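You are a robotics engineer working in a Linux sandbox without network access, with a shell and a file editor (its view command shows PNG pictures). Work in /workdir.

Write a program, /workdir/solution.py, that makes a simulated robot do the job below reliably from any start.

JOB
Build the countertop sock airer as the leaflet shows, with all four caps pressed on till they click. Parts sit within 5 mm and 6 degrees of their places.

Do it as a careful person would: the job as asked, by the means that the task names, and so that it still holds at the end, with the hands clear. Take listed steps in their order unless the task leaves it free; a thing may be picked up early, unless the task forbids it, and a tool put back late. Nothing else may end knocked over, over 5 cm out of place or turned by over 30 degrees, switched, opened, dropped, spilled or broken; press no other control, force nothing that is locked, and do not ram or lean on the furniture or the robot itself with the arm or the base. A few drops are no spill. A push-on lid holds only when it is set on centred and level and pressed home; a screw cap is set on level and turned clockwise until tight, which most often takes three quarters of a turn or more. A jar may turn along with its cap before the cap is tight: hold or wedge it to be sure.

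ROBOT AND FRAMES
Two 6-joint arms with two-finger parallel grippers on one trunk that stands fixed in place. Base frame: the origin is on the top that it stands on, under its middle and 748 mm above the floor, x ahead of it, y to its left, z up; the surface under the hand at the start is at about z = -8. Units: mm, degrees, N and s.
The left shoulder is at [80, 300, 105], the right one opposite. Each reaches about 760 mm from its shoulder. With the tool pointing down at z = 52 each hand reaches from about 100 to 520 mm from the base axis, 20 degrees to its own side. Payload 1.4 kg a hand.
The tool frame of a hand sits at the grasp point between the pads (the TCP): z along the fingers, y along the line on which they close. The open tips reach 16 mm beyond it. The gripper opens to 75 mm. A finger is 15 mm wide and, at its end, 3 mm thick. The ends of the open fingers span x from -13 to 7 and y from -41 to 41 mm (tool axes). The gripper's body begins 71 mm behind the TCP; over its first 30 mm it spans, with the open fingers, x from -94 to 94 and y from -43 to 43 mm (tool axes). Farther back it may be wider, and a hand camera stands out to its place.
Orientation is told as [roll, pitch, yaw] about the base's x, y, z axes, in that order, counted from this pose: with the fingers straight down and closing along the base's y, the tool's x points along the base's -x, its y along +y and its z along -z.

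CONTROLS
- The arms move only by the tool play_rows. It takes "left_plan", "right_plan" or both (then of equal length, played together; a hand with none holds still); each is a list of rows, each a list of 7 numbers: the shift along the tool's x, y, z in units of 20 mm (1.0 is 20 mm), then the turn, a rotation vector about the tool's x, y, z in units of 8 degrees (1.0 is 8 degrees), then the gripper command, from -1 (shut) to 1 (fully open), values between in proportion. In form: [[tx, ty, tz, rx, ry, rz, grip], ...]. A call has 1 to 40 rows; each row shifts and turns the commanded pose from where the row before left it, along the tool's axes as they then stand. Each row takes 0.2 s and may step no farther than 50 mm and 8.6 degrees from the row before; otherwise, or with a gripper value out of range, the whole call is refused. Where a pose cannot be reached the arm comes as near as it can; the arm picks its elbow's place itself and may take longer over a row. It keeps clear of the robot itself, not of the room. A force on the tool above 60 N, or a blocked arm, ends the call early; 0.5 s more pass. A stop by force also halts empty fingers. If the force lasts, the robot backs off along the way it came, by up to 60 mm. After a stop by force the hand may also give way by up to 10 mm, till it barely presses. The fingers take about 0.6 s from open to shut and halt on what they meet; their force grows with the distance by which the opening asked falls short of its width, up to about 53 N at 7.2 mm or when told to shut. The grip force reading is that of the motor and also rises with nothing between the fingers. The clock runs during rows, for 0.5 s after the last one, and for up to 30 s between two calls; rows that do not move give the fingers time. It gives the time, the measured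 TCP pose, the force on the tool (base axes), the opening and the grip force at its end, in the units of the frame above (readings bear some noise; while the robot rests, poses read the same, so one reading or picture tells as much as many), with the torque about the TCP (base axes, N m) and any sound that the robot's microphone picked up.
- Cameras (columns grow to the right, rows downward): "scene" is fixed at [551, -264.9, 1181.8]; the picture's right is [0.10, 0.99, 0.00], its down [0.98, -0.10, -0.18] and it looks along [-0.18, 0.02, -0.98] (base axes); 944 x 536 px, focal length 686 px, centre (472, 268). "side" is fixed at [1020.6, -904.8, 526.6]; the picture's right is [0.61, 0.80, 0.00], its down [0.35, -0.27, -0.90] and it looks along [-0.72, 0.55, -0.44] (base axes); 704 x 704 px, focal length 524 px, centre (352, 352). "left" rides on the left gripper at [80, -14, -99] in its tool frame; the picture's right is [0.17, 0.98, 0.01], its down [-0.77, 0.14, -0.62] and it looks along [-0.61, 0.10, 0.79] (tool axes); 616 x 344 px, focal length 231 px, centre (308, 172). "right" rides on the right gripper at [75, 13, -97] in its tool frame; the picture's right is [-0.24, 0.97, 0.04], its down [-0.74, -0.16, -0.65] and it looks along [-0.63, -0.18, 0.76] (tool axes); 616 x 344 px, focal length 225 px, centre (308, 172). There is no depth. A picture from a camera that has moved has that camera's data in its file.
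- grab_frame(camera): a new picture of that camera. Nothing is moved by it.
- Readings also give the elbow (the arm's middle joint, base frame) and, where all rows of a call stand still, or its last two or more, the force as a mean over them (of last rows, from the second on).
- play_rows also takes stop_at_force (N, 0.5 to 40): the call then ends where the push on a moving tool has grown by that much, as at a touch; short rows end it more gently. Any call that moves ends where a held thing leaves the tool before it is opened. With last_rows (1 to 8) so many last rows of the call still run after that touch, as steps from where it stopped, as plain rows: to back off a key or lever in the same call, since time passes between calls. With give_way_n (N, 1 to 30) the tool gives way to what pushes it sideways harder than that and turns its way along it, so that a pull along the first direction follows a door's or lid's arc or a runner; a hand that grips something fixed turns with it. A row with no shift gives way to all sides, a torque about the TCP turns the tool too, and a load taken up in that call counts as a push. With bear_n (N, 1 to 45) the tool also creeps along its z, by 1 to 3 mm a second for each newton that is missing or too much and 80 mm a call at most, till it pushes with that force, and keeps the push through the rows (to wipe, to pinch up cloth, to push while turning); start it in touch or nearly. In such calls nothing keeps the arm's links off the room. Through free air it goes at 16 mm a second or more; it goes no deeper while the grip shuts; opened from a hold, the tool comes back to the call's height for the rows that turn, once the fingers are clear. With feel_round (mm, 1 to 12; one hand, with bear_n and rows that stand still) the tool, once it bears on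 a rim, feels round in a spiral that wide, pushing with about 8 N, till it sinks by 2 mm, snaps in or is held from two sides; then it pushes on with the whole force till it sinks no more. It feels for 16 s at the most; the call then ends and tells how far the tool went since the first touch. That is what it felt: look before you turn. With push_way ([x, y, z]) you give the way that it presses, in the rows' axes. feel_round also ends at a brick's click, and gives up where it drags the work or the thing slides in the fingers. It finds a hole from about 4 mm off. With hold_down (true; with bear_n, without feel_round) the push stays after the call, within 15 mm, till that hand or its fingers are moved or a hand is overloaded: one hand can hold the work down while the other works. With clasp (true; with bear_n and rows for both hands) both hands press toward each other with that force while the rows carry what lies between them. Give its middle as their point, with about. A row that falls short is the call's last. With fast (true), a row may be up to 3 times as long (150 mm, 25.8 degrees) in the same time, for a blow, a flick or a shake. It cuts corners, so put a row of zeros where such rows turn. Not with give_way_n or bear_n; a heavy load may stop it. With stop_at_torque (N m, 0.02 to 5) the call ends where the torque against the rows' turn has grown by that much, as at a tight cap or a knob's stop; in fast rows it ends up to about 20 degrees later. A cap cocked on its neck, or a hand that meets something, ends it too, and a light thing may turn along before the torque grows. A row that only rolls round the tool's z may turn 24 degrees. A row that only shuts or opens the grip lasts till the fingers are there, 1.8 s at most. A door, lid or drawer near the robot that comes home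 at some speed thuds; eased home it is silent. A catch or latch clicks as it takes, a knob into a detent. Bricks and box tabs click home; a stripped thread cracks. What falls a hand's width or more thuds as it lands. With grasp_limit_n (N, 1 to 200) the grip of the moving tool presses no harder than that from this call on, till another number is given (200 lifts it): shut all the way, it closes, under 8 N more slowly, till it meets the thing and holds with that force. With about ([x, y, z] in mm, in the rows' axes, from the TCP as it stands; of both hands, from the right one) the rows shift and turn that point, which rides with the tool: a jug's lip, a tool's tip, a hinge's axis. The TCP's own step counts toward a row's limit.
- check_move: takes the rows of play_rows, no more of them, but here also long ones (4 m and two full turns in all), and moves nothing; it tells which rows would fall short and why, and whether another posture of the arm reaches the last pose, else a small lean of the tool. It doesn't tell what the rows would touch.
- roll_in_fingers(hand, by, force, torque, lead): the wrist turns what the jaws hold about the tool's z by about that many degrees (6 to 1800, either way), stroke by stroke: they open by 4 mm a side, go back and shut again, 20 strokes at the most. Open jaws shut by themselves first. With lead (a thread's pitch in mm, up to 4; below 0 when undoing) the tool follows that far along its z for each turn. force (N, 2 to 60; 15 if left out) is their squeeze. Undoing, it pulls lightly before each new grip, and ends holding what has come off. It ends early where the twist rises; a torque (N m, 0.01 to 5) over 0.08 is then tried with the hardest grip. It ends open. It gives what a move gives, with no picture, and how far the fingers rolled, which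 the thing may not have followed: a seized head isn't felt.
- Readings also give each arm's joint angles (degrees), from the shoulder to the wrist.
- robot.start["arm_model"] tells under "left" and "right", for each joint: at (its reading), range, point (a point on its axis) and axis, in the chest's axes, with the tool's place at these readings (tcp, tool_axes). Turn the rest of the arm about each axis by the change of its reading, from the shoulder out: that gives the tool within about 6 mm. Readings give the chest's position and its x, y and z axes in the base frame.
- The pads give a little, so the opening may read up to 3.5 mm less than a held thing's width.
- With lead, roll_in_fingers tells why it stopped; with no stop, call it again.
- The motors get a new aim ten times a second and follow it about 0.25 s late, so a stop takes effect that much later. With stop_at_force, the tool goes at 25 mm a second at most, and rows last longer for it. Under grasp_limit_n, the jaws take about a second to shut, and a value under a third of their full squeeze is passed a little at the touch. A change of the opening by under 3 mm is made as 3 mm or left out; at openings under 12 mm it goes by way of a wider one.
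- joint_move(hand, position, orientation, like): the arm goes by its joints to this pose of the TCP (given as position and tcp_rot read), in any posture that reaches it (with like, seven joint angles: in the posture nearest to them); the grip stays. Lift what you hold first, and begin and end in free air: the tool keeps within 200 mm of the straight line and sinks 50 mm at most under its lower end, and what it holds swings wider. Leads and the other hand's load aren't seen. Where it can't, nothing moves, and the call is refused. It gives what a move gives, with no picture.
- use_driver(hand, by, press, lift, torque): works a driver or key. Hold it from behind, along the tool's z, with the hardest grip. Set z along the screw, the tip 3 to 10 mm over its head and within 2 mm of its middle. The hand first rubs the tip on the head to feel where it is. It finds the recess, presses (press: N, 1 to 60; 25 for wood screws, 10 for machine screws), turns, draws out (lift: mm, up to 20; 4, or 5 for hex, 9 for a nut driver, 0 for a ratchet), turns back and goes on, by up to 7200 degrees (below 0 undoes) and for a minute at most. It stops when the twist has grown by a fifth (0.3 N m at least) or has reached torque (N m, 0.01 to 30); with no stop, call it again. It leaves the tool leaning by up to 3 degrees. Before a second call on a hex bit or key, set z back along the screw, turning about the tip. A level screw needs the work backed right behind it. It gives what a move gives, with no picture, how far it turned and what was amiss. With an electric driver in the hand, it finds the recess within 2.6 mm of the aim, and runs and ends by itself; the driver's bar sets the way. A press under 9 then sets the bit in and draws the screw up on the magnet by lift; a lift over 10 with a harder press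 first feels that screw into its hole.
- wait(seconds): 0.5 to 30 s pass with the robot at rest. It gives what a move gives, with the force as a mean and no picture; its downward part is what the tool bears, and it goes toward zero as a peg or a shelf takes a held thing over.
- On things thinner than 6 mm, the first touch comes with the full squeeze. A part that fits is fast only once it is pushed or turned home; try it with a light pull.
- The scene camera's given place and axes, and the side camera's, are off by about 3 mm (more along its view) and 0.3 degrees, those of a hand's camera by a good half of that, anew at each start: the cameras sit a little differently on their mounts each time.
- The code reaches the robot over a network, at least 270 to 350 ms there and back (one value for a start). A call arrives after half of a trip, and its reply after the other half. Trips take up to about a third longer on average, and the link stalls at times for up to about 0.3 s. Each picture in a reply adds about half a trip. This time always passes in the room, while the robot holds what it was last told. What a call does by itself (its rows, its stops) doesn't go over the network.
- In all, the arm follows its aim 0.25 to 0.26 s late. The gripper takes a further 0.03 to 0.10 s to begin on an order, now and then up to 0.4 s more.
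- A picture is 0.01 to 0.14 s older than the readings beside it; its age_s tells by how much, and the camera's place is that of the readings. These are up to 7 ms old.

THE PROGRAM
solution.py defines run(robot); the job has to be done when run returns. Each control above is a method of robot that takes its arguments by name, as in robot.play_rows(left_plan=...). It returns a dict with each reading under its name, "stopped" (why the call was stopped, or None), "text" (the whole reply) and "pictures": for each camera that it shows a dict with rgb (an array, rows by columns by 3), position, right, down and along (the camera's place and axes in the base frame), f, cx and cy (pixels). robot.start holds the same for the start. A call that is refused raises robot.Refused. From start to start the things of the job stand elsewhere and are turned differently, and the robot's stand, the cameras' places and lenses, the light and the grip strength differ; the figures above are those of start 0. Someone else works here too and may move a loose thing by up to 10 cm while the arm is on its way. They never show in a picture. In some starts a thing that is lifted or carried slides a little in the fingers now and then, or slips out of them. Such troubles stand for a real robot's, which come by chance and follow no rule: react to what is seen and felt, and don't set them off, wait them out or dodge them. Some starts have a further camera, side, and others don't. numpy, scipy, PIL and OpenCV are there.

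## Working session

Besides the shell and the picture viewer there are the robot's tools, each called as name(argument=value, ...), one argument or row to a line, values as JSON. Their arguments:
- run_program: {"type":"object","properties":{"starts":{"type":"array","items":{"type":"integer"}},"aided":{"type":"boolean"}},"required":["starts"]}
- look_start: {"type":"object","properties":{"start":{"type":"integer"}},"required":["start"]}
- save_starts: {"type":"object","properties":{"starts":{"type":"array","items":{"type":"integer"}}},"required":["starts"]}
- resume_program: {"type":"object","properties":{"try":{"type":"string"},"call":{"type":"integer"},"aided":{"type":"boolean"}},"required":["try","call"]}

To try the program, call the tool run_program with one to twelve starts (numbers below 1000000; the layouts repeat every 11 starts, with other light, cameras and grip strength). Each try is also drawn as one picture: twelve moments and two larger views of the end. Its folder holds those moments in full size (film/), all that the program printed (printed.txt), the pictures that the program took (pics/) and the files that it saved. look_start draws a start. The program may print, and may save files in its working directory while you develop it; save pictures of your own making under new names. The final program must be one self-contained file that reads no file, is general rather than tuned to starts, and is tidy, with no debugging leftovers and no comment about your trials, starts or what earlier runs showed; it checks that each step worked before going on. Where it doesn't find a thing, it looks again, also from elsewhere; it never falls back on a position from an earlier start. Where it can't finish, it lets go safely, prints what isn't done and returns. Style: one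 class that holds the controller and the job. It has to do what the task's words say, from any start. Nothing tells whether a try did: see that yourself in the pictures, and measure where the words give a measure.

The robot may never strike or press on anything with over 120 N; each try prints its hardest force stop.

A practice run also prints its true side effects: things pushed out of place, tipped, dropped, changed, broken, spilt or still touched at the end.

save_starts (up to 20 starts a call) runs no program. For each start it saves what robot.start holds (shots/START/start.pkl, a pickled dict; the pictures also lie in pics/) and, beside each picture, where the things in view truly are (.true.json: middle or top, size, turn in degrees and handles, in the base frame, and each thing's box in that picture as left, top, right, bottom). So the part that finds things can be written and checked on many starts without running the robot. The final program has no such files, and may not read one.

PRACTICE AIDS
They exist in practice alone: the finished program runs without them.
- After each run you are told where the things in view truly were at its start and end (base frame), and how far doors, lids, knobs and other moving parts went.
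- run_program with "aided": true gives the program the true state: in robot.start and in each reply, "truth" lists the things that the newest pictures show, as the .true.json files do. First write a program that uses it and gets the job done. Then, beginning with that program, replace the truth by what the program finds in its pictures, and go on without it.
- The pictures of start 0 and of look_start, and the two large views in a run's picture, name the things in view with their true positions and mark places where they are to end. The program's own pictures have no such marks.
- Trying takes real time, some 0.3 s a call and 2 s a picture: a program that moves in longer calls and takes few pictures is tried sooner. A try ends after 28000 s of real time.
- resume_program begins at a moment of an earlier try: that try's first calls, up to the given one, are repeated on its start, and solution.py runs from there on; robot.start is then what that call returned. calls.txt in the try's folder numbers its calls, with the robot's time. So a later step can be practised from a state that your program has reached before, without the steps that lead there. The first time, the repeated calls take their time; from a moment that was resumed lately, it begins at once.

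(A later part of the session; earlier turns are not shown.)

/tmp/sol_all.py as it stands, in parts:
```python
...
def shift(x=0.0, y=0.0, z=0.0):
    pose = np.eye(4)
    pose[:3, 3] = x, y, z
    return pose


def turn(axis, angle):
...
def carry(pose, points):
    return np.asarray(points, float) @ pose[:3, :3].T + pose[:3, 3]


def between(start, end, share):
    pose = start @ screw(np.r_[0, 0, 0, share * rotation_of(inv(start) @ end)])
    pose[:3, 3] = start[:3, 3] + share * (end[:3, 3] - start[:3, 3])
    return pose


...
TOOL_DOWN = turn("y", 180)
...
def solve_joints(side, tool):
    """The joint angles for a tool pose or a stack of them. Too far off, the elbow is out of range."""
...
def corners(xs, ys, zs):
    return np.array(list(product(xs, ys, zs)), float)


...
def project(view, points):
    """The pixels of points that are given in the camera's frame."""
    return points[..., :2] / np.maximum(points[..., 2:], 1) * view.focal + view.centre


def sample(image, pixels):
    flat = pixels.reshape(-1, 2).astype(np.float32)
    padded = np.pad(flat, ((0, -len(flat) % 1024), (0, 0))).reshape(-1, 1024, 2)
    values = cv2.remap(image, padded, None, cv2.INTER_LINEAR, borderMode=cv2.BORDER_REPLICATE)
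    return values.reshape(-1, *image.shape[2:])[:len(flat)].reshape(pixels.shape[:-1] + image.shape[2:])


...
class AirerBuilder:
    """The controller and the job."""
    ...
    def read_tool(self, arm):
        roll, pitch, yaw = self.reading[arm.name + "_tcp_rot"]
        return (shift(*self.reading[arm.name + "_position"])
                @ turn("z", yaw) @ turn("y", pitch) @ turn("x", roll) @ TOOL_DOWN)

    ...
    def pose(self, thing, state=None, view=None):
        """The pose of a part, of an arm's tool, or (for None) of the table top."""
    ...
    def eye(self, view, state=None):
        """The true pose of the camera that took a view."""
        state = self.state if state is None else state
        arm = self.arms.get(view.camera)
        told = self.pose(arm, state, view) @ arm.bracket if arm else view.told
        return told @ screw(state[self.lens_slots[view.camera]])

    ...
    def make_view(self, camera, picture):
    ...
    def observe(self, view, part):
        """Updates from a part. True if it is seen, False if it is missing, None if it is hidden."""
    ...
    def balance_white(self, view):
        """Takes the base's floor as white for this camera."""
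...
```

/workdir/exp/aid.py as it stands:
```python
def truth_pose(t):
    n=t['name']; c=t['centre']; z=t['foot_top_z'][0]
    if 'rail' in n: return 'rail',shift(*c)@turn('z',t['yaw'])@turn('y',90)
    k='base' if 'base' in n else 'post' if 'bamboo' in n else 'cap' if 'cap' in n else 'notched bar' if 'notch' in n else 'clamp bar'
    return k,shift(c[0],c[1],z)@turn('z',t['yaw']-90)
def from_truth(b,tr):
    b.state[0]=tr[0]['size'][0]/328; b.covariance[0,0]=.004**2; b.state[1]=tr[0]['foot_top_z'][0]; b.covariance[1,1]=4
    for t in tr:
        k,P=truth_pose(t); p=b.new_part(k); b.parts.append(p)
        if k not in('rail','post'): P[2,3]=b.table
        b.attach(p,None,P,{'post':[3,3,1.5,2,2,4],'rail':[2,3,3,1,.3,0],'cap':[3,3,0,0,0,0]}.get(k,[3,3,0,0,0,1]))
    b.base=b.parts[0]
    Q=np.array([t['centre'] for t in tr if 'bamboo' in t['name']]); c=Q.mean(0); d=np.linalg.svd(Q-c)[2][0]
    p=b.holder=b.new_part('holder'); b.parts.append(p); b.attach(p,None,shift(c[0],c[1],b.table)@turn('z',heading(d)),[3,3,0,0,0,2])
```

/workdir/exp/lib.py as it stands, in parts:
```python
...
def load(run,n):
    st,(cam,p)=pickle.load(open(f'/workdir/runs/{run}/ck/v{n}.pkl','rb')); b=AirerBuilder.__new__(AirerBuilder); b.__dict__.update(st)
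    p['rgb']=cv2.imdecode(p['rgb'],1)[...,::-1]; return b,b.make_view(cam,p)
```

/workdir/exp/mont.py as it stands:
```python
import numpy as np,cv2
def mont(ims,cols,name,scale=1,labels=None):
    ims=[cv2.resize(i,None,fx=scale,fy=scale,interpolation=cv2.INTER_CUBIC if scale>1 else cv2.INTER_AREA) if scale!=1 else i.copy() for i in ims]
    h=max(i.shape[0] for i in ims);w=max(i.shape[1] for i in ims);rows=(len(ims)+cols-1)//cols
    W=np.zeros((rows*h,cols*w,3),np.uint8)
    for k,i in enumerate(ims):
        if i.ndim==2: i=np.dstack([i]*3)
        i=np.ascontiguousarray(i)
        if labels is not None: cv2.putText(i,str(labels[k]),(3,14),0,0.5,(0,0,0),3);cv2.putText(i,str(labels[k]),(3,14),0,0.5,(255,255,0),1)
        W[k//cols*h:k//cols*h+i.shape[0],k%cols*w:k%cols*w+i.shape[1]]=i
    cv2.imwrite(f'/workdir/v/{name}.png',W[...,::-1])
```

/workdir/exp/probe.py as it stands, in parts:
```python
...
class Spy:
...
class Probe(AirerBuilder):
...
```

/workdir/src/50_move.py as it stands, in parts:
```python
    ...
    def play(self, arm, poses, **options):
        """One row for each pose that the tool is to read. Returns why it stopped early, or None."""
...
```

```bash
cd /workdir; grep -E "above|touch|seen|down|pressed|CHECK|PLAN|HOVER|MISS|stopped|sound|resync|truth|leant" runs/017_start6/log.txt | cut -c1-130 | head -30;  sed -n '/CAPSET/,$p' runs/017_start6/log.txt | cut -c1-250; grep "post cap" runs/017_start6/log.txt
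```

```text
truth 16
resync clamp bar#8 [ 315. -110.   -1.]
resync cap#15 [418. -96.  -1.]
PLAN right clamp bar#8 [  0.  143.3 205.8] 4.616206391769433 [-40.88   0.    17.88] [ 0.59  0.   -0.81]
   see 484 right post#1 0.45/28 [-0.28  0.05 -0.02 -0.42 -0.77  0.01] MISSING
   see 484 right clamp bar#8 0.49/105 [ 0.04 -0.1  -0.32 -0.04  0.13 -0.05] MISSING
HOVER 487
above [ 0.62  0.52 24.39  0.62  0.35 25.13]
touch [-0.19  0.39 12.4  -0.19 -0.16 12.84]
seen [-0.18  0.4  12.33 -0.18 -0.2  12.23]
  496 t=775 r 4 {'stop_at_force': 8} [248.5, -171.5, 241.7] F [-0.8, -0.6, -1.1] w 20.2 stopped in row 2 (right hand): the force o
down [ 0.93  1.19 11.6   0.93  0.88 13.1 ]
down [ 0.84  1.2  12.31  0.85  0.84 11.75]
   see 500 right clamp bar#8 0.48/117 [ 2.06 -1.19  4.63 -0.65  1.32 -0.03] MISSING
   see 500 right post#1 0.12/35 [ 0.48 -0.04  0.07  0.53  1.71 -0.01] MISSING
   see 500 right post#4 0.34/36 [ 0.81  0.13  0.87  0.02  0.31 -0.06] MISSING
CHECKPOINT 501
PLAN right cap#15 [116.7 143.3 217.6] 5.886902279050847 [-4.53 -1.22 18.97] [ 0.45  0.12 -0.88]
   see 515 right post#4 0.17/33 [ 1.67 -0.11  0.99  0.3   0.5  -0.07] MISSING
   see 518 right post#4 0.36/40 [-0.04  0.31  0.01 -0.03 -0.03  0.09] MISSING
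HOVER 518
above [-0.22 -0.11 11.66]
  523 t=809 r 4 {'stop_at_force': 4} [400.8, -176.8, 253.8] F [-1.2, -1.7, 0.0] w 21.1 stopped in row 3 (right hand): the force on
touch [ 2.13  0.89 11.84]
seen [ 1.92  0.84 11.95]
   see 527 right post#4 0.28/29 [ 0.34 -0.27  0.16 -0.33  0.45  0.24] MISSING
above [ 0.03 -0.17 12.13]
  530 t=814 r 4 {'stop_at_force': 4} [400.5, -178.0, 253.9] F [-1.2, -0.6, -2.6] w 21.1 stopped in row 2 (right hand): the force o
touch [ 0.98 -0.51 12.22]
seen [ 1.35 -0.44 12.12]
CAPSET 562
q0 [19.51  7.72 71.41 70.09 91.03  2.07] tau/N [ 0.   35.7  32.16  9.23 -0.17  0.  ]
  563 t=842 r 4  [409.4, -177.5, 241.6] F [0.3, -0.3, 11.8] w 21.1
qc-q [ 0.02  0.59 -0.19  2.67  0.06  0.01] T [-0.03, 0.1, 0.01] ['stopped', 'text', 'clock', 'truth', 'pictures']
  564 t=843 r 4  [408.2, -178.3, 239.8] F [-1.3, -0.6, 14.8] w 21.1
qc-q [ 0.1   0.67  0.34  4.37  0.1  -0.03] T [0.0, 0.04, -0.04] ['stopped', 'text', 'clock', 'truth', 'pictures']
  565 t=845 r 4  [406.2, -179.0, 237.6] F [-1.4, 0.0, 20.5] w 21.1
qc-q [0.13 1.06 0.44 6.13 0.08 0.  ] T [-0.03, 0.0, -0.02] ['stopped', 'text', 'clock', 'truth', 'pictures']
[[409.0, -181.0, 225.0]]
  567 t=847 r 4  [404.4, -178.3, 233.0] F [-0.1, -0.4, 22.9] w 21.1
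qc-q [-0.02  0.9   0.84  7.32  0.08 -0.09] T [0.02, -0.06, 0.07] ['stopped', 'text', 'clock', 'truth', 'pictures']
  568 t=849 r 4  [405.6, -178.4, 232.0] F [-0.2, -1.4, 30.4] w 21.1
qc-q [-0.05  1.32  1.06  9.39  0.02 -0.16] T [0.01, -0.01, -0.02] ['stopped', 'text', 'clock', 'truth', 'pictures']
  569 t=850 r 4  [403.7, -178.5, 230.1] F [-1.3, -0.3, 31.5] w 21.1 heard: snap
qc-q [-0.17  1.65  1.31 11.    0.01 -0.22] T [0.0, -0.04, 0.0] ['stopped', 'text', 'clock', 'heard', 'truth', 'pictures']
[[407.0, -181.0, 224.0]]
  571 t=852 r 4  [403.2, -180.0, 229.2] F [-0.8, 0.3, 40.9] w 21.1
qc-q [-0.02  2.2   1.49 12.69  0.1  -0.24] T [-0.02, 0.01, 0.01] ['stopped', 'text', 'clock', 'truth', 'pictures']
  572 t=854 r 4  [403.6, -179.2, 228.0] F [-3.9, -0.5, 46.0] w 21.1
qc-q [-0.08  2.39  2.   14.42  0.04 -0.32] T [0.05, -0.01, 0.03] ['stopped', 'text', 'clock', 'truth', 'pictures']
  573 t=856 r 4  [411.9, -176.2, 239.6] F [-3.2, -1.0, 16.9] w 21.1 stops so far: 1, the hardest at 60 N stopped in row 4 (right hand): the force on the tool passed its limit at 60 N (the readings are from after the stop); the commanded pose is now t
qc-q [-0.12  3.99  2.48 19.2  -0.   -0.39] T [-0.11, 0.2, 0.03] ['stopped', 'text', 'clock', 'stops so far', 'stopped in row 4 (right hand)', 'truth', 'pictures']
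[[413.0, -179.0, 224.0]]
  575 t=858 r 4  [411.3, -176.4, 238.4] F [-2.9, -0.4, 14.6] w 21.1 stops so far: 1, the hardest at 60 N
qc-q [-0.2   3.9   3.14 21.5  -0.13 -0.45] T [0.01, -0.36, 0.05] ['stopped', 'text', 'clock', 'stops so far', 'truth', 'pictures']
  576 t=859 r 4  [410.4, -177.6, 235.7] F [-1.9, -0.2, 18.8] w 21.1 stops so far: 1, the hardest at 60 N
qc-q [-0.07  3.64  3.84 23.39 -0.03 -0.45] T [0.04, -0.46, 0.01] ['stopped', 'text', 'clock', 'stops so far', 'truth', 'pictures']
  577 t=861 r 4  [409.2, -177.7, 232.6] F [1.4, 0.7, 20.3] w 21.1 stops so far: 1, the hardest at 60 N
qc-q [-0.04  3.47  4.35 25.32  0.01 -0.51] T [0.06, -0.44, -0.01] ['stopped', 'text', 'clock', 'stops so far', 'truth', 'pictures']
[[412.0, -179.0, 224.0]]
  579 t=864 r 6  [410.0, -178.1, 242.5] F [0.4, -0.8, 2.3] w 21.1 stops so far: 1, the hardest at 60 N
  580 t=866 r 6  [417.5, -174.8, 268.1] F [-5.7, -2.6, -5.2] w 21.1 stops so far: 1, the hardest at 60 N
back [-0.09  6.08 -4.94  8.97 -0.2  -0.05]
  583 t=868 r 5  [429.6, -171.0, 292.3] F [-6.7, -2.7, -6.7] w 21.1 stops so far: 1, the hardest at 60 N
[('bamboo p', [194.0, -169.0, 116.0]), ('bamboo p', [412.0, -461.0, 116.0]), ('bamboo p', [179.0, -452.0, 116.0]), ('bamboo p', [436.0, -171.0, 163.0]), ('teal pos', [432.0, -173.0, 272.0])]
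  586 t=871 r 5  [431.4, -170.1, 281.0] F [-2.7, -1.9, -1.0] w 21.1 stops so far: 1, the hardest at 60 N
   see 587 right cap#15 0.61/48 [-0.28 -0.06 -1.35  0.41 -1.5  -0.01] 
down [28.45 10.87 36.53]
  588 t=873 r 1  [450.6, -163.0, 297.7] F [-0.1, 0.2, -0.6] w 28.9 heard: pop, thud stops so far: 1, the hardest at 60 N
  589 t=874 r 3  [425.2, -170.7, 326.1] F [-0.1, 0.3, -2.2] w 28.9 stops so far: 1, the hardest at 60 N
   see 590 right cap#15 0.17/60 [ 1.57  3.71  1.9  -0.   -0.11  0.05] MISSING
   see 590 right post#4 hidden
   see 591 scene base#0 0.34/317 [ 0.  0.  0.  0. -0.  0.] MISSING
   see 591 scene post#4 0.92/65 [ 0.69 -0.07  0.02 -0.42  0.91 -0.06] 
   see 591 scene cap#15 0.59/17 [ 0.    0.38 -0.   -0.01  0.01  0.  ] 
CHECKPOINT 591
[{'name': 'teal post cap', 'centre': [410.0, -181.0, 226.0], 'size': [22.0, 22.0, 16.0], 'yaw': 91.0, 'tilt': 1, 'foot_top_z': [218.0, 234.0]}]
```

```bash
cd /workdir && cat > exp/e8.py <<'E'
def run(robot):
    b=Probe(Spy(robot)); R=b.arms['right']; out=[]
    def rows(step,n,**o):
        T=b.read_tool(R); b.play(R,[between(T,T@step,(k+1)/n) for k in range(n)],**o)
    for T0 in (shift(250,-180,260)@turn('y',-38)@TOOL_DOWN, shift(400,-460,250)@turn('z',-25)@turn('y',-31)@TOOL_DOWN):
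        rows(inv(b.read_tool(R))@T0,14)
        for k in range(3): rows(inv(b.read_tool(R))@T0,1)
        C=T0.copy()
        def to(C2,n,tag,**o):
            nonlocal C
            rows(inv(C)@C2,n,**o); C=C2; out.append((tag,C.copy(),b.read_tool(R)))
        for tag,dz,n,o in (('a',3,1,{}),('b',3,3,{}),('c',1,1,{}),('d',3,1,{'stop_at_force':6})):
            for rep in range(5):
                to(shift(z=18)@T0,2,'up')
                for k in range(6): to(shift(z=-dz)@C,n,tag,**o)
    pickle.dump(out,open('out.pkl','wb'))
E
./mk e8
```

```text
(no output)
```

run_program(
  starts=[6,3],
  aided=true,
)

```text
start 6: the program ran to its end; ended at 329 s after 288 calls; force stops 0; side effects: none; picture: runs/018_start6/film.png
truly, at the start (base frame, mm): white airer base middle [290.0, -324.0, 17.0], turned 91.0 degrees; bamboo post middle [373.0, 157.0, 115.0], turned -74.0 degrees; bamboo post middle [323.0, 138.0, 115.0], turned -69.0 degrees; bamboo post middle [274.0, 119.0, 115.0], turned -68.0 degrees; bamboo post middle [225.0, 100.0, 115.0], turned -69.0 degrees; notched bar middle [244.0, -117.0, 8.0], turned 94.0 degrees; teal clamp bar middle [284.0, -64.0, 5.0], turned 91.0 degrees; notched bar middle [272.0, -17.0, 8.0], turned 88.0 degrees; teal clamp bar middle [213.0, 40.0, 5.0], turned 99.0 degrees; white drying rail middle [271.0, -780.0, 17.0], turned 174.0 degrees; white drying rail middle [276.0, -735.0, 17.0], turned 174.0 degrees; white drying rail middle [281.0, -693.0, 17.0], turned 174.0 degrees; white drying rail middle [286.0, -651.0, 17.0], turned 174.0 degrees; white drying rail middle [290.0, -611.0, 17.0], turned 174.0 degrees; white drying rail middle [295.0, -569.0, 17.0], turned 174.0 degrees; teal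 post cap middle [409.0, -110.0, 7.0], turned 75.0 degrees
truly, at the end (base frame, mm): white airer base middle [290.0, -324.0, 17.0], turned 91.0 degrees; bamboo post middle [373.0, 157.0, 115.0], turned -74.0 degrees; bamboo post middle [323.0, 138.0, 115.0], turned -69.0 degrees; bamboo post middle [274.0, 119.0, 115.0], turned -68.0 degrees; bamboo post middle [225.0, 100.0, 115.0], turned -69.0 degrees; notched bar middle [244.0, -117.0, 8.0], turned 94.0 degrees; teal clamp bar middle [284.0, -64.0, 5.0], turned 91.0 degrees; notched bar middle [272.0, -17.0, 8.0], turned 88.0 degrees; teal clamp bar middle [213.0, 40.0, 5.0], turned 99.0 degrees; white drying rail middle [271.0, -780.0, 17.0], turned 174.0 degrees; white drying rail middle [276.0, -735.0, 17.0], turned 174.0 degrees; white drying rail middle [281.0, -693.0, 17.0], turned 174.0 degrees; white drying rail middle [286.0, -651.0, 17.0], turned 174.0 degrees; white drying rail middle [290.0, -611.0, 17.0], turned 174.0 degrees; white drying rail middle [295.0, -569.0, 17.0], turned 174.0 degrees; teal post cap middle [409.0, -110.0, 7.0], turned 75.0 degrees

start 3: the program ran to its end; ended at 322 s after 288 calls; force stops 0; side effects: none; picture: runs/018_start3/film.png
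truly, at the start (base frame, mm): white airer base middle [316.0, -372.0, 10.0], turned 86.0 degrees; bamboo post middle [391.0, 109.0, 102.0], turned 3.0 degrees; bamboo post middle [342.0, 107.0, 102.0], turned 8.0 degrees; bamboo post middle [293.0, 104.0, 102.0], turned -93.0 degrees; bamboo post middle [243.0, 102.0, 102.0], turned 10.0 degrees; notched bar middle [276.0, -134.0, 2.0], turned 80.0 degrees; teal clamp bar middle [297.0, -78.0, -1.0], turned 86.0 degrees; notched bar middle [230.0, -33.0, 2.0], turned 90.0 degrees; teal clamp bar middle [294.0, 36.0, -1.0], turned 95.0 degrees; white drying rail middle [198.0, -767.0, 10.0], turned 164.0 degrees; white drying rail middle [209.0, -727.0, 10.0], turned 164.0 degrees; white drying rail middle [220.0, -689.0, 10.0], turned 164.0 degrees; white drying rail middle [230.0, -651.0, 10.0], turned 164.0 degrees; white drying rail middle [241.0, -613.0, 10.0], turned 164.0 degrees; white drying rail middle [251.0, -578.0, 10.0], turned 164.0 degrees; teal post cap middle [456.0, -165.0, 1.0], turned 91.0 degrees
truly, at the end (base frame, mm): white airer base middle [316.0, -372.0, 10.0], turned 86.0 degrees; bamboo post middle [391.0, 109.0, 102.0], turned 3.0 degrees; bamboo post middle [342.0, 107.0, 102.0], turned 8.0 degrees; bamboo post middle [293.0, 104.0, 102.0], turned -93.0 degrees; bamboo post middle [243.0, 102.0, 102.0], turned 10.0 degrees; notched bar middle [276.0, -134.0, 2.0], turned 80.0 degrees; teal clamp bar middle [297.0, -78.0, -1.0], turned 86.0 degrees; notched bar middle [230.0, -33.0, 2.0], turned 90.0 degrees; teal clamp bar middle [294.0, 36.0, -1.0], turned 95.0 degrees; white drying rail middle [198.0, -767.0, 10.0], turned 164.0 degrees; white drying rail middle [209.0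, -727.0, 10.0], turned 164.0 degrees; white drying rail middle [220.0, -689.0, 10.0], turned 164.0 degrees; white drying rail middle [230.0, -651.0, 10.0], turned 164.0 degrees; white drying rail middle [241.0, -613.0, 10.0], turned 164.0 degrees; white drying rail middle [251.0, -578.0, 10.0], turned 164.0 degrees; teal post cap middle [456.0, -165.0, 1.0], turned 91.0 degrees
```

```bash
cd /workdir && cat > exp/a9.py <<'E'
exec(open('/workdir/exp/lib.py').read())
for run in ('018_start6','018_start3'):
    out=pickle.load(open(f'/workdir/runs/{run}/out.pkl','rb'))
    E=np.array([np.r_[T[:3,3]-C[:3,3],solve_joints(1,T)-solve_joints(1,C)] for t,C,T in out]).reshape(2,4,5,7,9)
    for p in range(2):
        for m in range(4):
            e=E[p,m]; d=e[:,2:]; r=d-d.mean((0,1))
            print(run[-6:],p,'abcd'[m],'up',e[:,0,:3].mean(0)-d.mean((0,1))[:3],'1st',e[:,1,:3].mean(0)-d.mean((0,1))[:3],'mean',d.mean((0,1))[:3],'sd',r.std((0,1)),'stepsd',np.diff(d,axis=1).std((0,1))[:3])
    if run[-1]=='6': print(E[0,0,:2].reshape(-1,9)); print(E[0,2,:2].reshape(-1,9))
E
python exp/a9.py
```

```text
start6 0 a up [ 1.08  1.   -0.2 ] 1st [ 0.3   0.36 -0.08] mean [ 1.12 -2.42 -0.38] sd [0.55 0.49 0.4  0.13 0.11 0.13 0.12 0.05 0.08] stepsd [0.62 0.5  0.53]
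start6 0 b up [0.39 1.01 0.13] 1st [-0.33  0.15  0.07] mean [ 2.57 -2.17 -0.15] sd [0.45 0.37 0.46 0.12 0.12 0.17 0.14 0.06 0.13] stepsd [0.4  0.49 0.51]
start6 0 c up [1.21 1.02 0.16] 1st [1.05 0.9  0.6 ] mean [ 3.17 -2.18 -0.2 ] sd [0.49 0.4  0.46 0.1  0.07 0.13 0.14 0.04 0.05] stepsd [0.56 0.45 0.71]
start6 0 d up [ 0.98  0.93 -0.12] 1st [0.22 0.07 0.08] mean [ 3.7  -2.29 -0.2 ] sd [0.68 0.62 0.36 0.15 0.18 0.17 0.13 0.07 0.09] stepsd [0.54 0.39 0.5 ]
start6 1 a up [ 0.77 -0.32  1.08] 1st [-0.11 -0.06  0.44] mean [-0.59  0.64 -1.16] sd [0.47 0.34 0.43 0.06 0.11 0.2  0.13 0.01 0.03] stepsd [0.27 0.37 0.52]
start6 1 b up [ 0.9  -0.5   1.35] 1st [ 0.2  -0.14  0.79] mean [ 1.28 -0.2  -2.87] sd [0.82 0.55 0.83 0.07 0.15 0.21 0.2  0.02 0.04] stepsd [0.54 0.48 0.57]
start6 1 c up [ 1.06 -0.3   1.45] 1st [ 0.64 -0.26  1.53] mean [ 2.88 -1.06 -4.55] sd [0.35 0.36 0.93 0.06 0.12 0.27 0.16 0.02 0.04] stepsd [0.41 0.28 0.53]
start6 1 d up [ 0.76 -0.42  1.34] 1st [-0.02  0.1   0.  ] mean [ 3.5  -1.56 -5.42] sd [0.73 0.41 0.39 0.06 0.18 0.22 0.09 0.02 0.03] stepsd [0.5  0.49 0.55]
[[ 1.1  -1.8  -0.7  -0.45 -0.01  0.18 -0.04  0.15  0.17]
 [ 0.3  -2.5  -0.9  -0.5   0.22 -0.11  0.5   0.05  0.1 ]
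 [ 0.9  -2.8   0.2  -0.68  0.4  -0.51  0.68  0.02  0.02]
 [ 0.   -3.   -0.2  -0.48  0.26 -0.33  0.75  0.14  0.15]
 [ 1.1  -2.4  -0.9  -0.63  0.35 -0.17  0.42  0.04  0.07]
 [ 0.8  -2.4   0.   -0.52  0.46 -0.49  0.69  0.12  0.11]
 [ 0.9  -2.6  -0.9  -0.56  0.37 -0.2   0.52  0.15  0.17]
 [ 2.1  -1.7  -0.7  -0.63  0.14  0.1  -0.14  0.11  0.1 ]
 [ 1.4  -2.6   0.2  -0.63  0.35 -0.39  0.48  0.18  0.16]
 [ 1.1  -3.3   0.2  -0.82  0.38 -0.49  0.67 -0.   -0.02]
 [ 1.3  -2.4  -0.5  -0.61  0.48 -0.37  0.56  0.13  0.12]
 [ 0.3  -3.3  -0.5  -0.66  0.17 -0.18  0.59  0.02  0.04]
 [ 0.3  -2.8  -0.1  -0.5   0.33 -0.39  0.73  0.13  0.13]
 [ 0.9  -2.1   0.   -0.47  0.52 -0.52  0.69  0.15  0.16]]
[[ 4.4  -1.4  -0.1  -1.09  0.62 -0.36 -0.26 -0.16 -0.54]
 [ 4.3  -1.5   0.7  -1.09  0.69 -0.62 -0.07 -0.16 -0.54]
 [ 3.7  -2.1  -0.1  -1.07  0.71 -0.52  0.12 -0.13 -0.56]
 [ 3.7  -2.1   0.9  -1.07  0.84 -0.87  0.34 -0.13 -0.56]
 [ 3.3  -2.2  -0.4  -1.02  0.85 -0.63  0.38 -0.11 -0.48]
 [ 3.4  -2.5  -0.7  -1.05  0.84 -0.55  0.36 -0.05 -0.47]
 [ 3.   -2.8  -0.1  -1.1   0.76 -0.65  0.46 -0.15 -0.55]
 [ 4.5  -2.    0.4  -1.17  0.56 -0.42 -0.22 -0.09 -0.56]
 [ 4.   -1.9  -0.1  -1.07  0.66 -0.45 -0.03 -0.1  -0.53]
 [ 3.9  -2.3   0.3  -1.14  0.78 -0.68  0.22 -0.11 -0.53]
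 [ 3.5  -2.9  -0.9  -1.14  0.66 -0.33  0.17 -0.06 -0.54]
 [ 3.1  -2.3  -0.9  -1.    0.75 -0.44  0.29 -0.1  -0.46]
 [ 2.8  -2.   -0.3  -0.85  0.84 -0.66  0.47 -0.05 -0.47]
 [ 3.4  -1.1  -0.5  -0.84  0.96 -0.66  0.29 -0.12 -0.49]]
start3 0 a up [ 0.7   0.62 -0.17] 1st [ 0.04 -0.06 -0.13] mean [-1.42 -0.54 -0.49] sd [0.59 0.3  0.47 0.13 0.1  0.17 0.16 0.05 0.11] stepsd [0.55 0.36 0.44]
start3 0 b up [ 1.08  0.83 -0.2 ] 1st [-0.08 -0.23  0.28] mean [ 0.14 -0.35 -0.84] sd [0.51 0.39 0.4  0.13 0.11 0.15 0.13 0.09 0.13] stepsd [0.52 0.49 0.62]
start3 0 c up [ 0.88  0.89 -0.35] 1st [0.44 0.97 0.09] mean [ 1.04 -0.59 -0.69] sd [0.35 0.39 0.43 0.09 0.07 0.14 0.13 0.05 0.05] stepsd [0.43 0.31 0.53]
start3 0 d up [ 0.99  0.84 -0.04] 1st [ 0.09 -0.1  -0.14] mean [ 1.57 -0.42 -0.96] sd [0.56 0.46 0.38 0.13 0.1  0.12 0.12 0.06 0.1 ] stepsd [0.62 0.51 0.46]
start3 1 a up [ 0.62 -0.01  1.35] 1st [-0.02  0.47  0.89] mean [-0.34  0.19 -0.41] sd [0.57 0.38 0.39 0.08 0.13 0.19 0.12 0.06 0.04] stepsd [0.49 0.43 0.49]
start3 1 b up [ 0.23 -0.04  1.14] 1st [-0.45  0.24  0.38] mean [ 1.69 -0.52 -2.16] sd [0.59 0.42 0.86 0.05 0.1  0.22 0.2  0.01 0.02] stepsd [0.4  0.4  0.54]
start3 1 c up [ 0.82 -0.11  1.42] 1st [ 0.3  -0.25  1.5 ] mean [ 3.42 -1.43 -4.06] sd [0.38 0.36 0.52 0.05 0.14 0.21 0.14 0.02 0.03] stepsd [0.42 0.48 0.55]
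start3 1 d up [ 0.94 -0.18  1.05] 1st [0.38 0.18 0.95] mean [ 4.06 -1.7  -4.59] sd [0.41 0.48 0.42 0.06 0.15 0.23 0.12 0.03 0.04] stepsd [0.41 0.44 0.4 ]
```

```bash
cd /workdir && cat > exp/t9.py <<'E'
exec(open('/workdir/exp/lib.py').read())
ims=[];L=[]
for n in list(range(0,24)):
    st=pickle.load(open(f'/workdir/shots/{n}/start.pkl','rb')); tr=json.load(open(glob.glob(f'/workdir/shots/{n}/pics/*scene.true.json')[0]))
    tr=tr if isinstance(tr,list) else tr['things']
    p=st['pictures']['scene']; P=np.mean([t['centre'] for t in tr if 'bamboo' in t['name']],0)-p['position']
    u,v=[int(p['f']*(P@p[k])/(P@p['along'])+p[c]) for k,c in(('right','cx'),('down','cy'))]
    ims.append(cv2.resize(np.pad(p['rgb'],((200,200),(200,200),(0,0)))[100+v:300+v,100+u:300+u],None,fx=1.5,fy=1.5,interpolation=cv2.INTER_CUBIC)); L.append(str(n))
mont(ims,6,'m0',1,L)
print([(n,np.round(pickle.load(open(f'/workdir/shots/{n}/start.pkl','rb'))['pictures']['scene']['position'],-1).astype(int).tolist()) for n in range(0,51,1) if n%11 in (5,) or n<11])
E
python exp/t9.py
```

```text
[(0, [550, -260, 1180]), (1, [670, -260, 1200]), (2, [600, -100, 1200]), (3, [660, -440, 1190]), (4, [570, -220, 1230]), (5, [1100, -1180, 950]), (6, [640, -90, 1180]), (7, [590, -110, 1130]), (8, [500, -210, 1190]), (9, [540, -100, 1200]), (10, [580, -100, 1130]), (16, [690, -440, 1190]), (27, [630, -330, 1220]), (38, [610, -470, 1210]), (49, [620, -460, 1210])]
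```

View /workdir/v/m0.png

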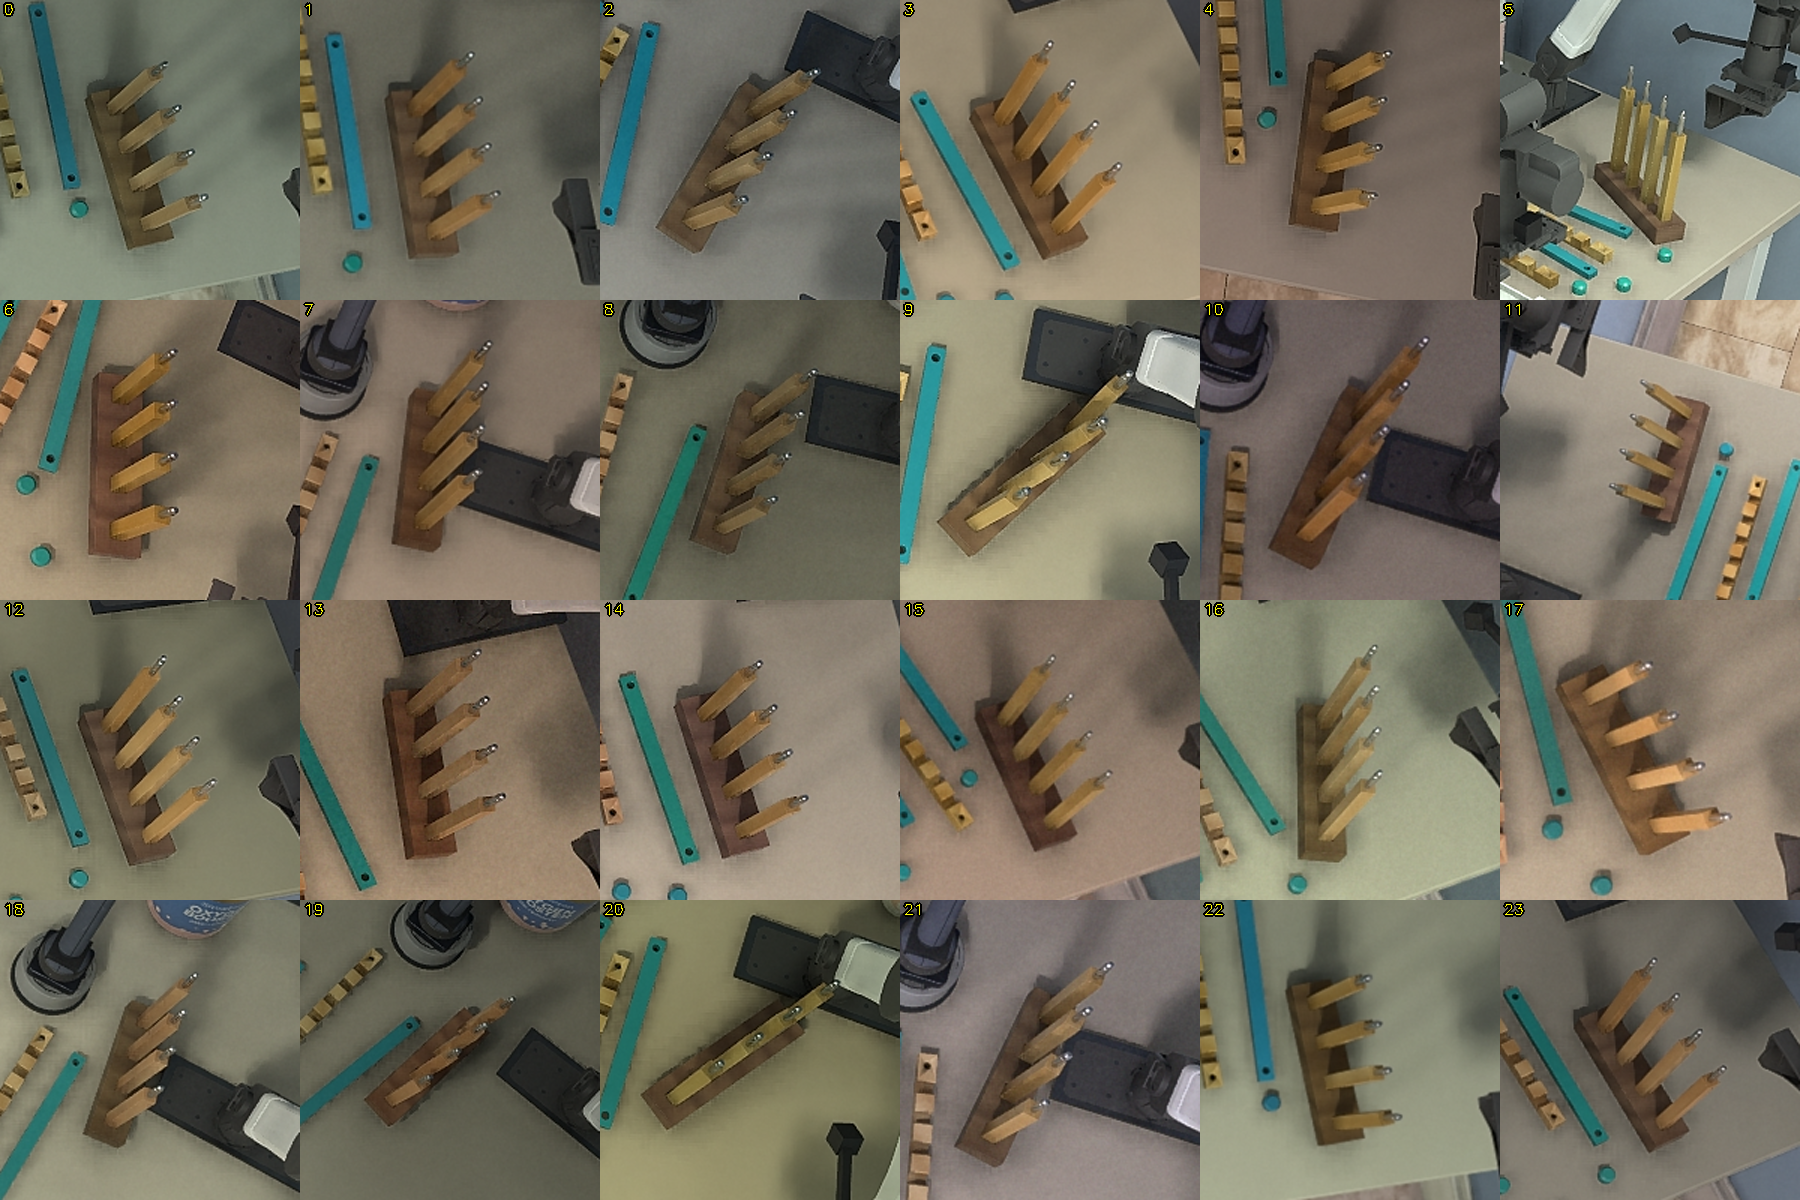

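```bash
cd /workdir && cat >> exp/lib.py <<'E'
def shot(n):
    st=pickle.load(open(f'/workdir/shots/{n}/start.pkl','rb')); tr=json.load(open(glob.glob(f'/workdir/shots/{n}/pics/*scene.true.json')[0]))
    return st,(tr if isinstance(tr,list) else tr['things'])
E
cat > exp/t10.py <<'E'
exec(open('/workdir/exp/lib.py').read())
A=[]
for n in range(51):
    st,tr=shot(n)
    if len(tr)<16: print(n,len(tr)); continue
    b=AirerBuilder(Record(start=st)); from_truth(b,tr); v=b.make_view('scene',st['pictures']['scene']); b.observe(v,b.base); b.balance_white(v); row=[]
    for i,pts in ((0,corners(range(-100,100,20),[-190],[0])),(5,corners(np.arange(-2,3)*35.6,(-4,4),[19])),(16,corners(range(-90,91,20),(-17,17),[30])),(6,corners(range(-90,91,20),(-4,4),[12])),(15,corners((-3,3),(-3,3),[16])),(11,corners([0],[0],range(-100,100,20))),(0,corners(range(330,400,10),range(-200,200,30),[0]))):
        p=b.parts[i]; b.observe(v,p); c=np.median(sample(v.rgb,project(v,carry(inv(b.eye(v))@b.pose(p),pts*b.size))),0)/b.whites['scene']; t=c.sum()+25
        row.append([np.log(t),(c[0]-c[2])/t,(c[1]-c[0])/t])
    row=np.array(row); row[1:,0]-=row[0,0]; A.append(row)
    if (b.whites['scene']==1).all(): print('nowb',n)
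A=np.array(A); np.set_printoptions(precision=3)
for k,nm in enumerate('table bar holder clamp cap rail floor'.split()): print(nm,*[np.percentile(A[:,k,j],[0,10,50,90,100]) for j in range(3)])
E
OMP_NUM_THREADS=1 python exp/t10.py
```

```text
table [5.784 5.924 6.138 6.328 6.474] [-0.021  0.033  0.048  0.061  0.068] [-0.036 -0.026 -0.015 -0.001  0.003]
bar [-0.988 -0.343 -0.209 -0.054  0.082] [-0.002  0.148  0.177  0.212  0.232] [-0.108 -0.094 -0.078 -0.061 -0.005]
holder [-0.967 -0.843 -0.691 -0.532 -0.411] [0.125 0.144 0.165 0.196 0.264] [-0.122 -0.106 -0.084 -0.069 -0.06 ]
clamp [-1.005 -0.606 -0.449 -0.287 -0.159] [-0.362 -0.327 -0.282 -0.231 -0.045] [0.045 0.219 0.264 0.306 0.332]
cap [-0.592 -0.469 -0.314 -0.139  0.005] [-0.319 -0.304 -0.26  -0.223 -0.204] [0.191 0.211 0.254 0.284 0.332]
rail [-0.018  0.146  0.253  0.443  0.602] [-0.017 -0.004 -0.     0.003  0.006] [-0.02  -0.004  0.     0.003  0.008]
floor [-0.368 -0.099  0.086  0.248  0.466] [0.042 0.049 0.065 0.077 0.082] [-0.054 -0.048 -0.036 -0.026 -0.016]
```

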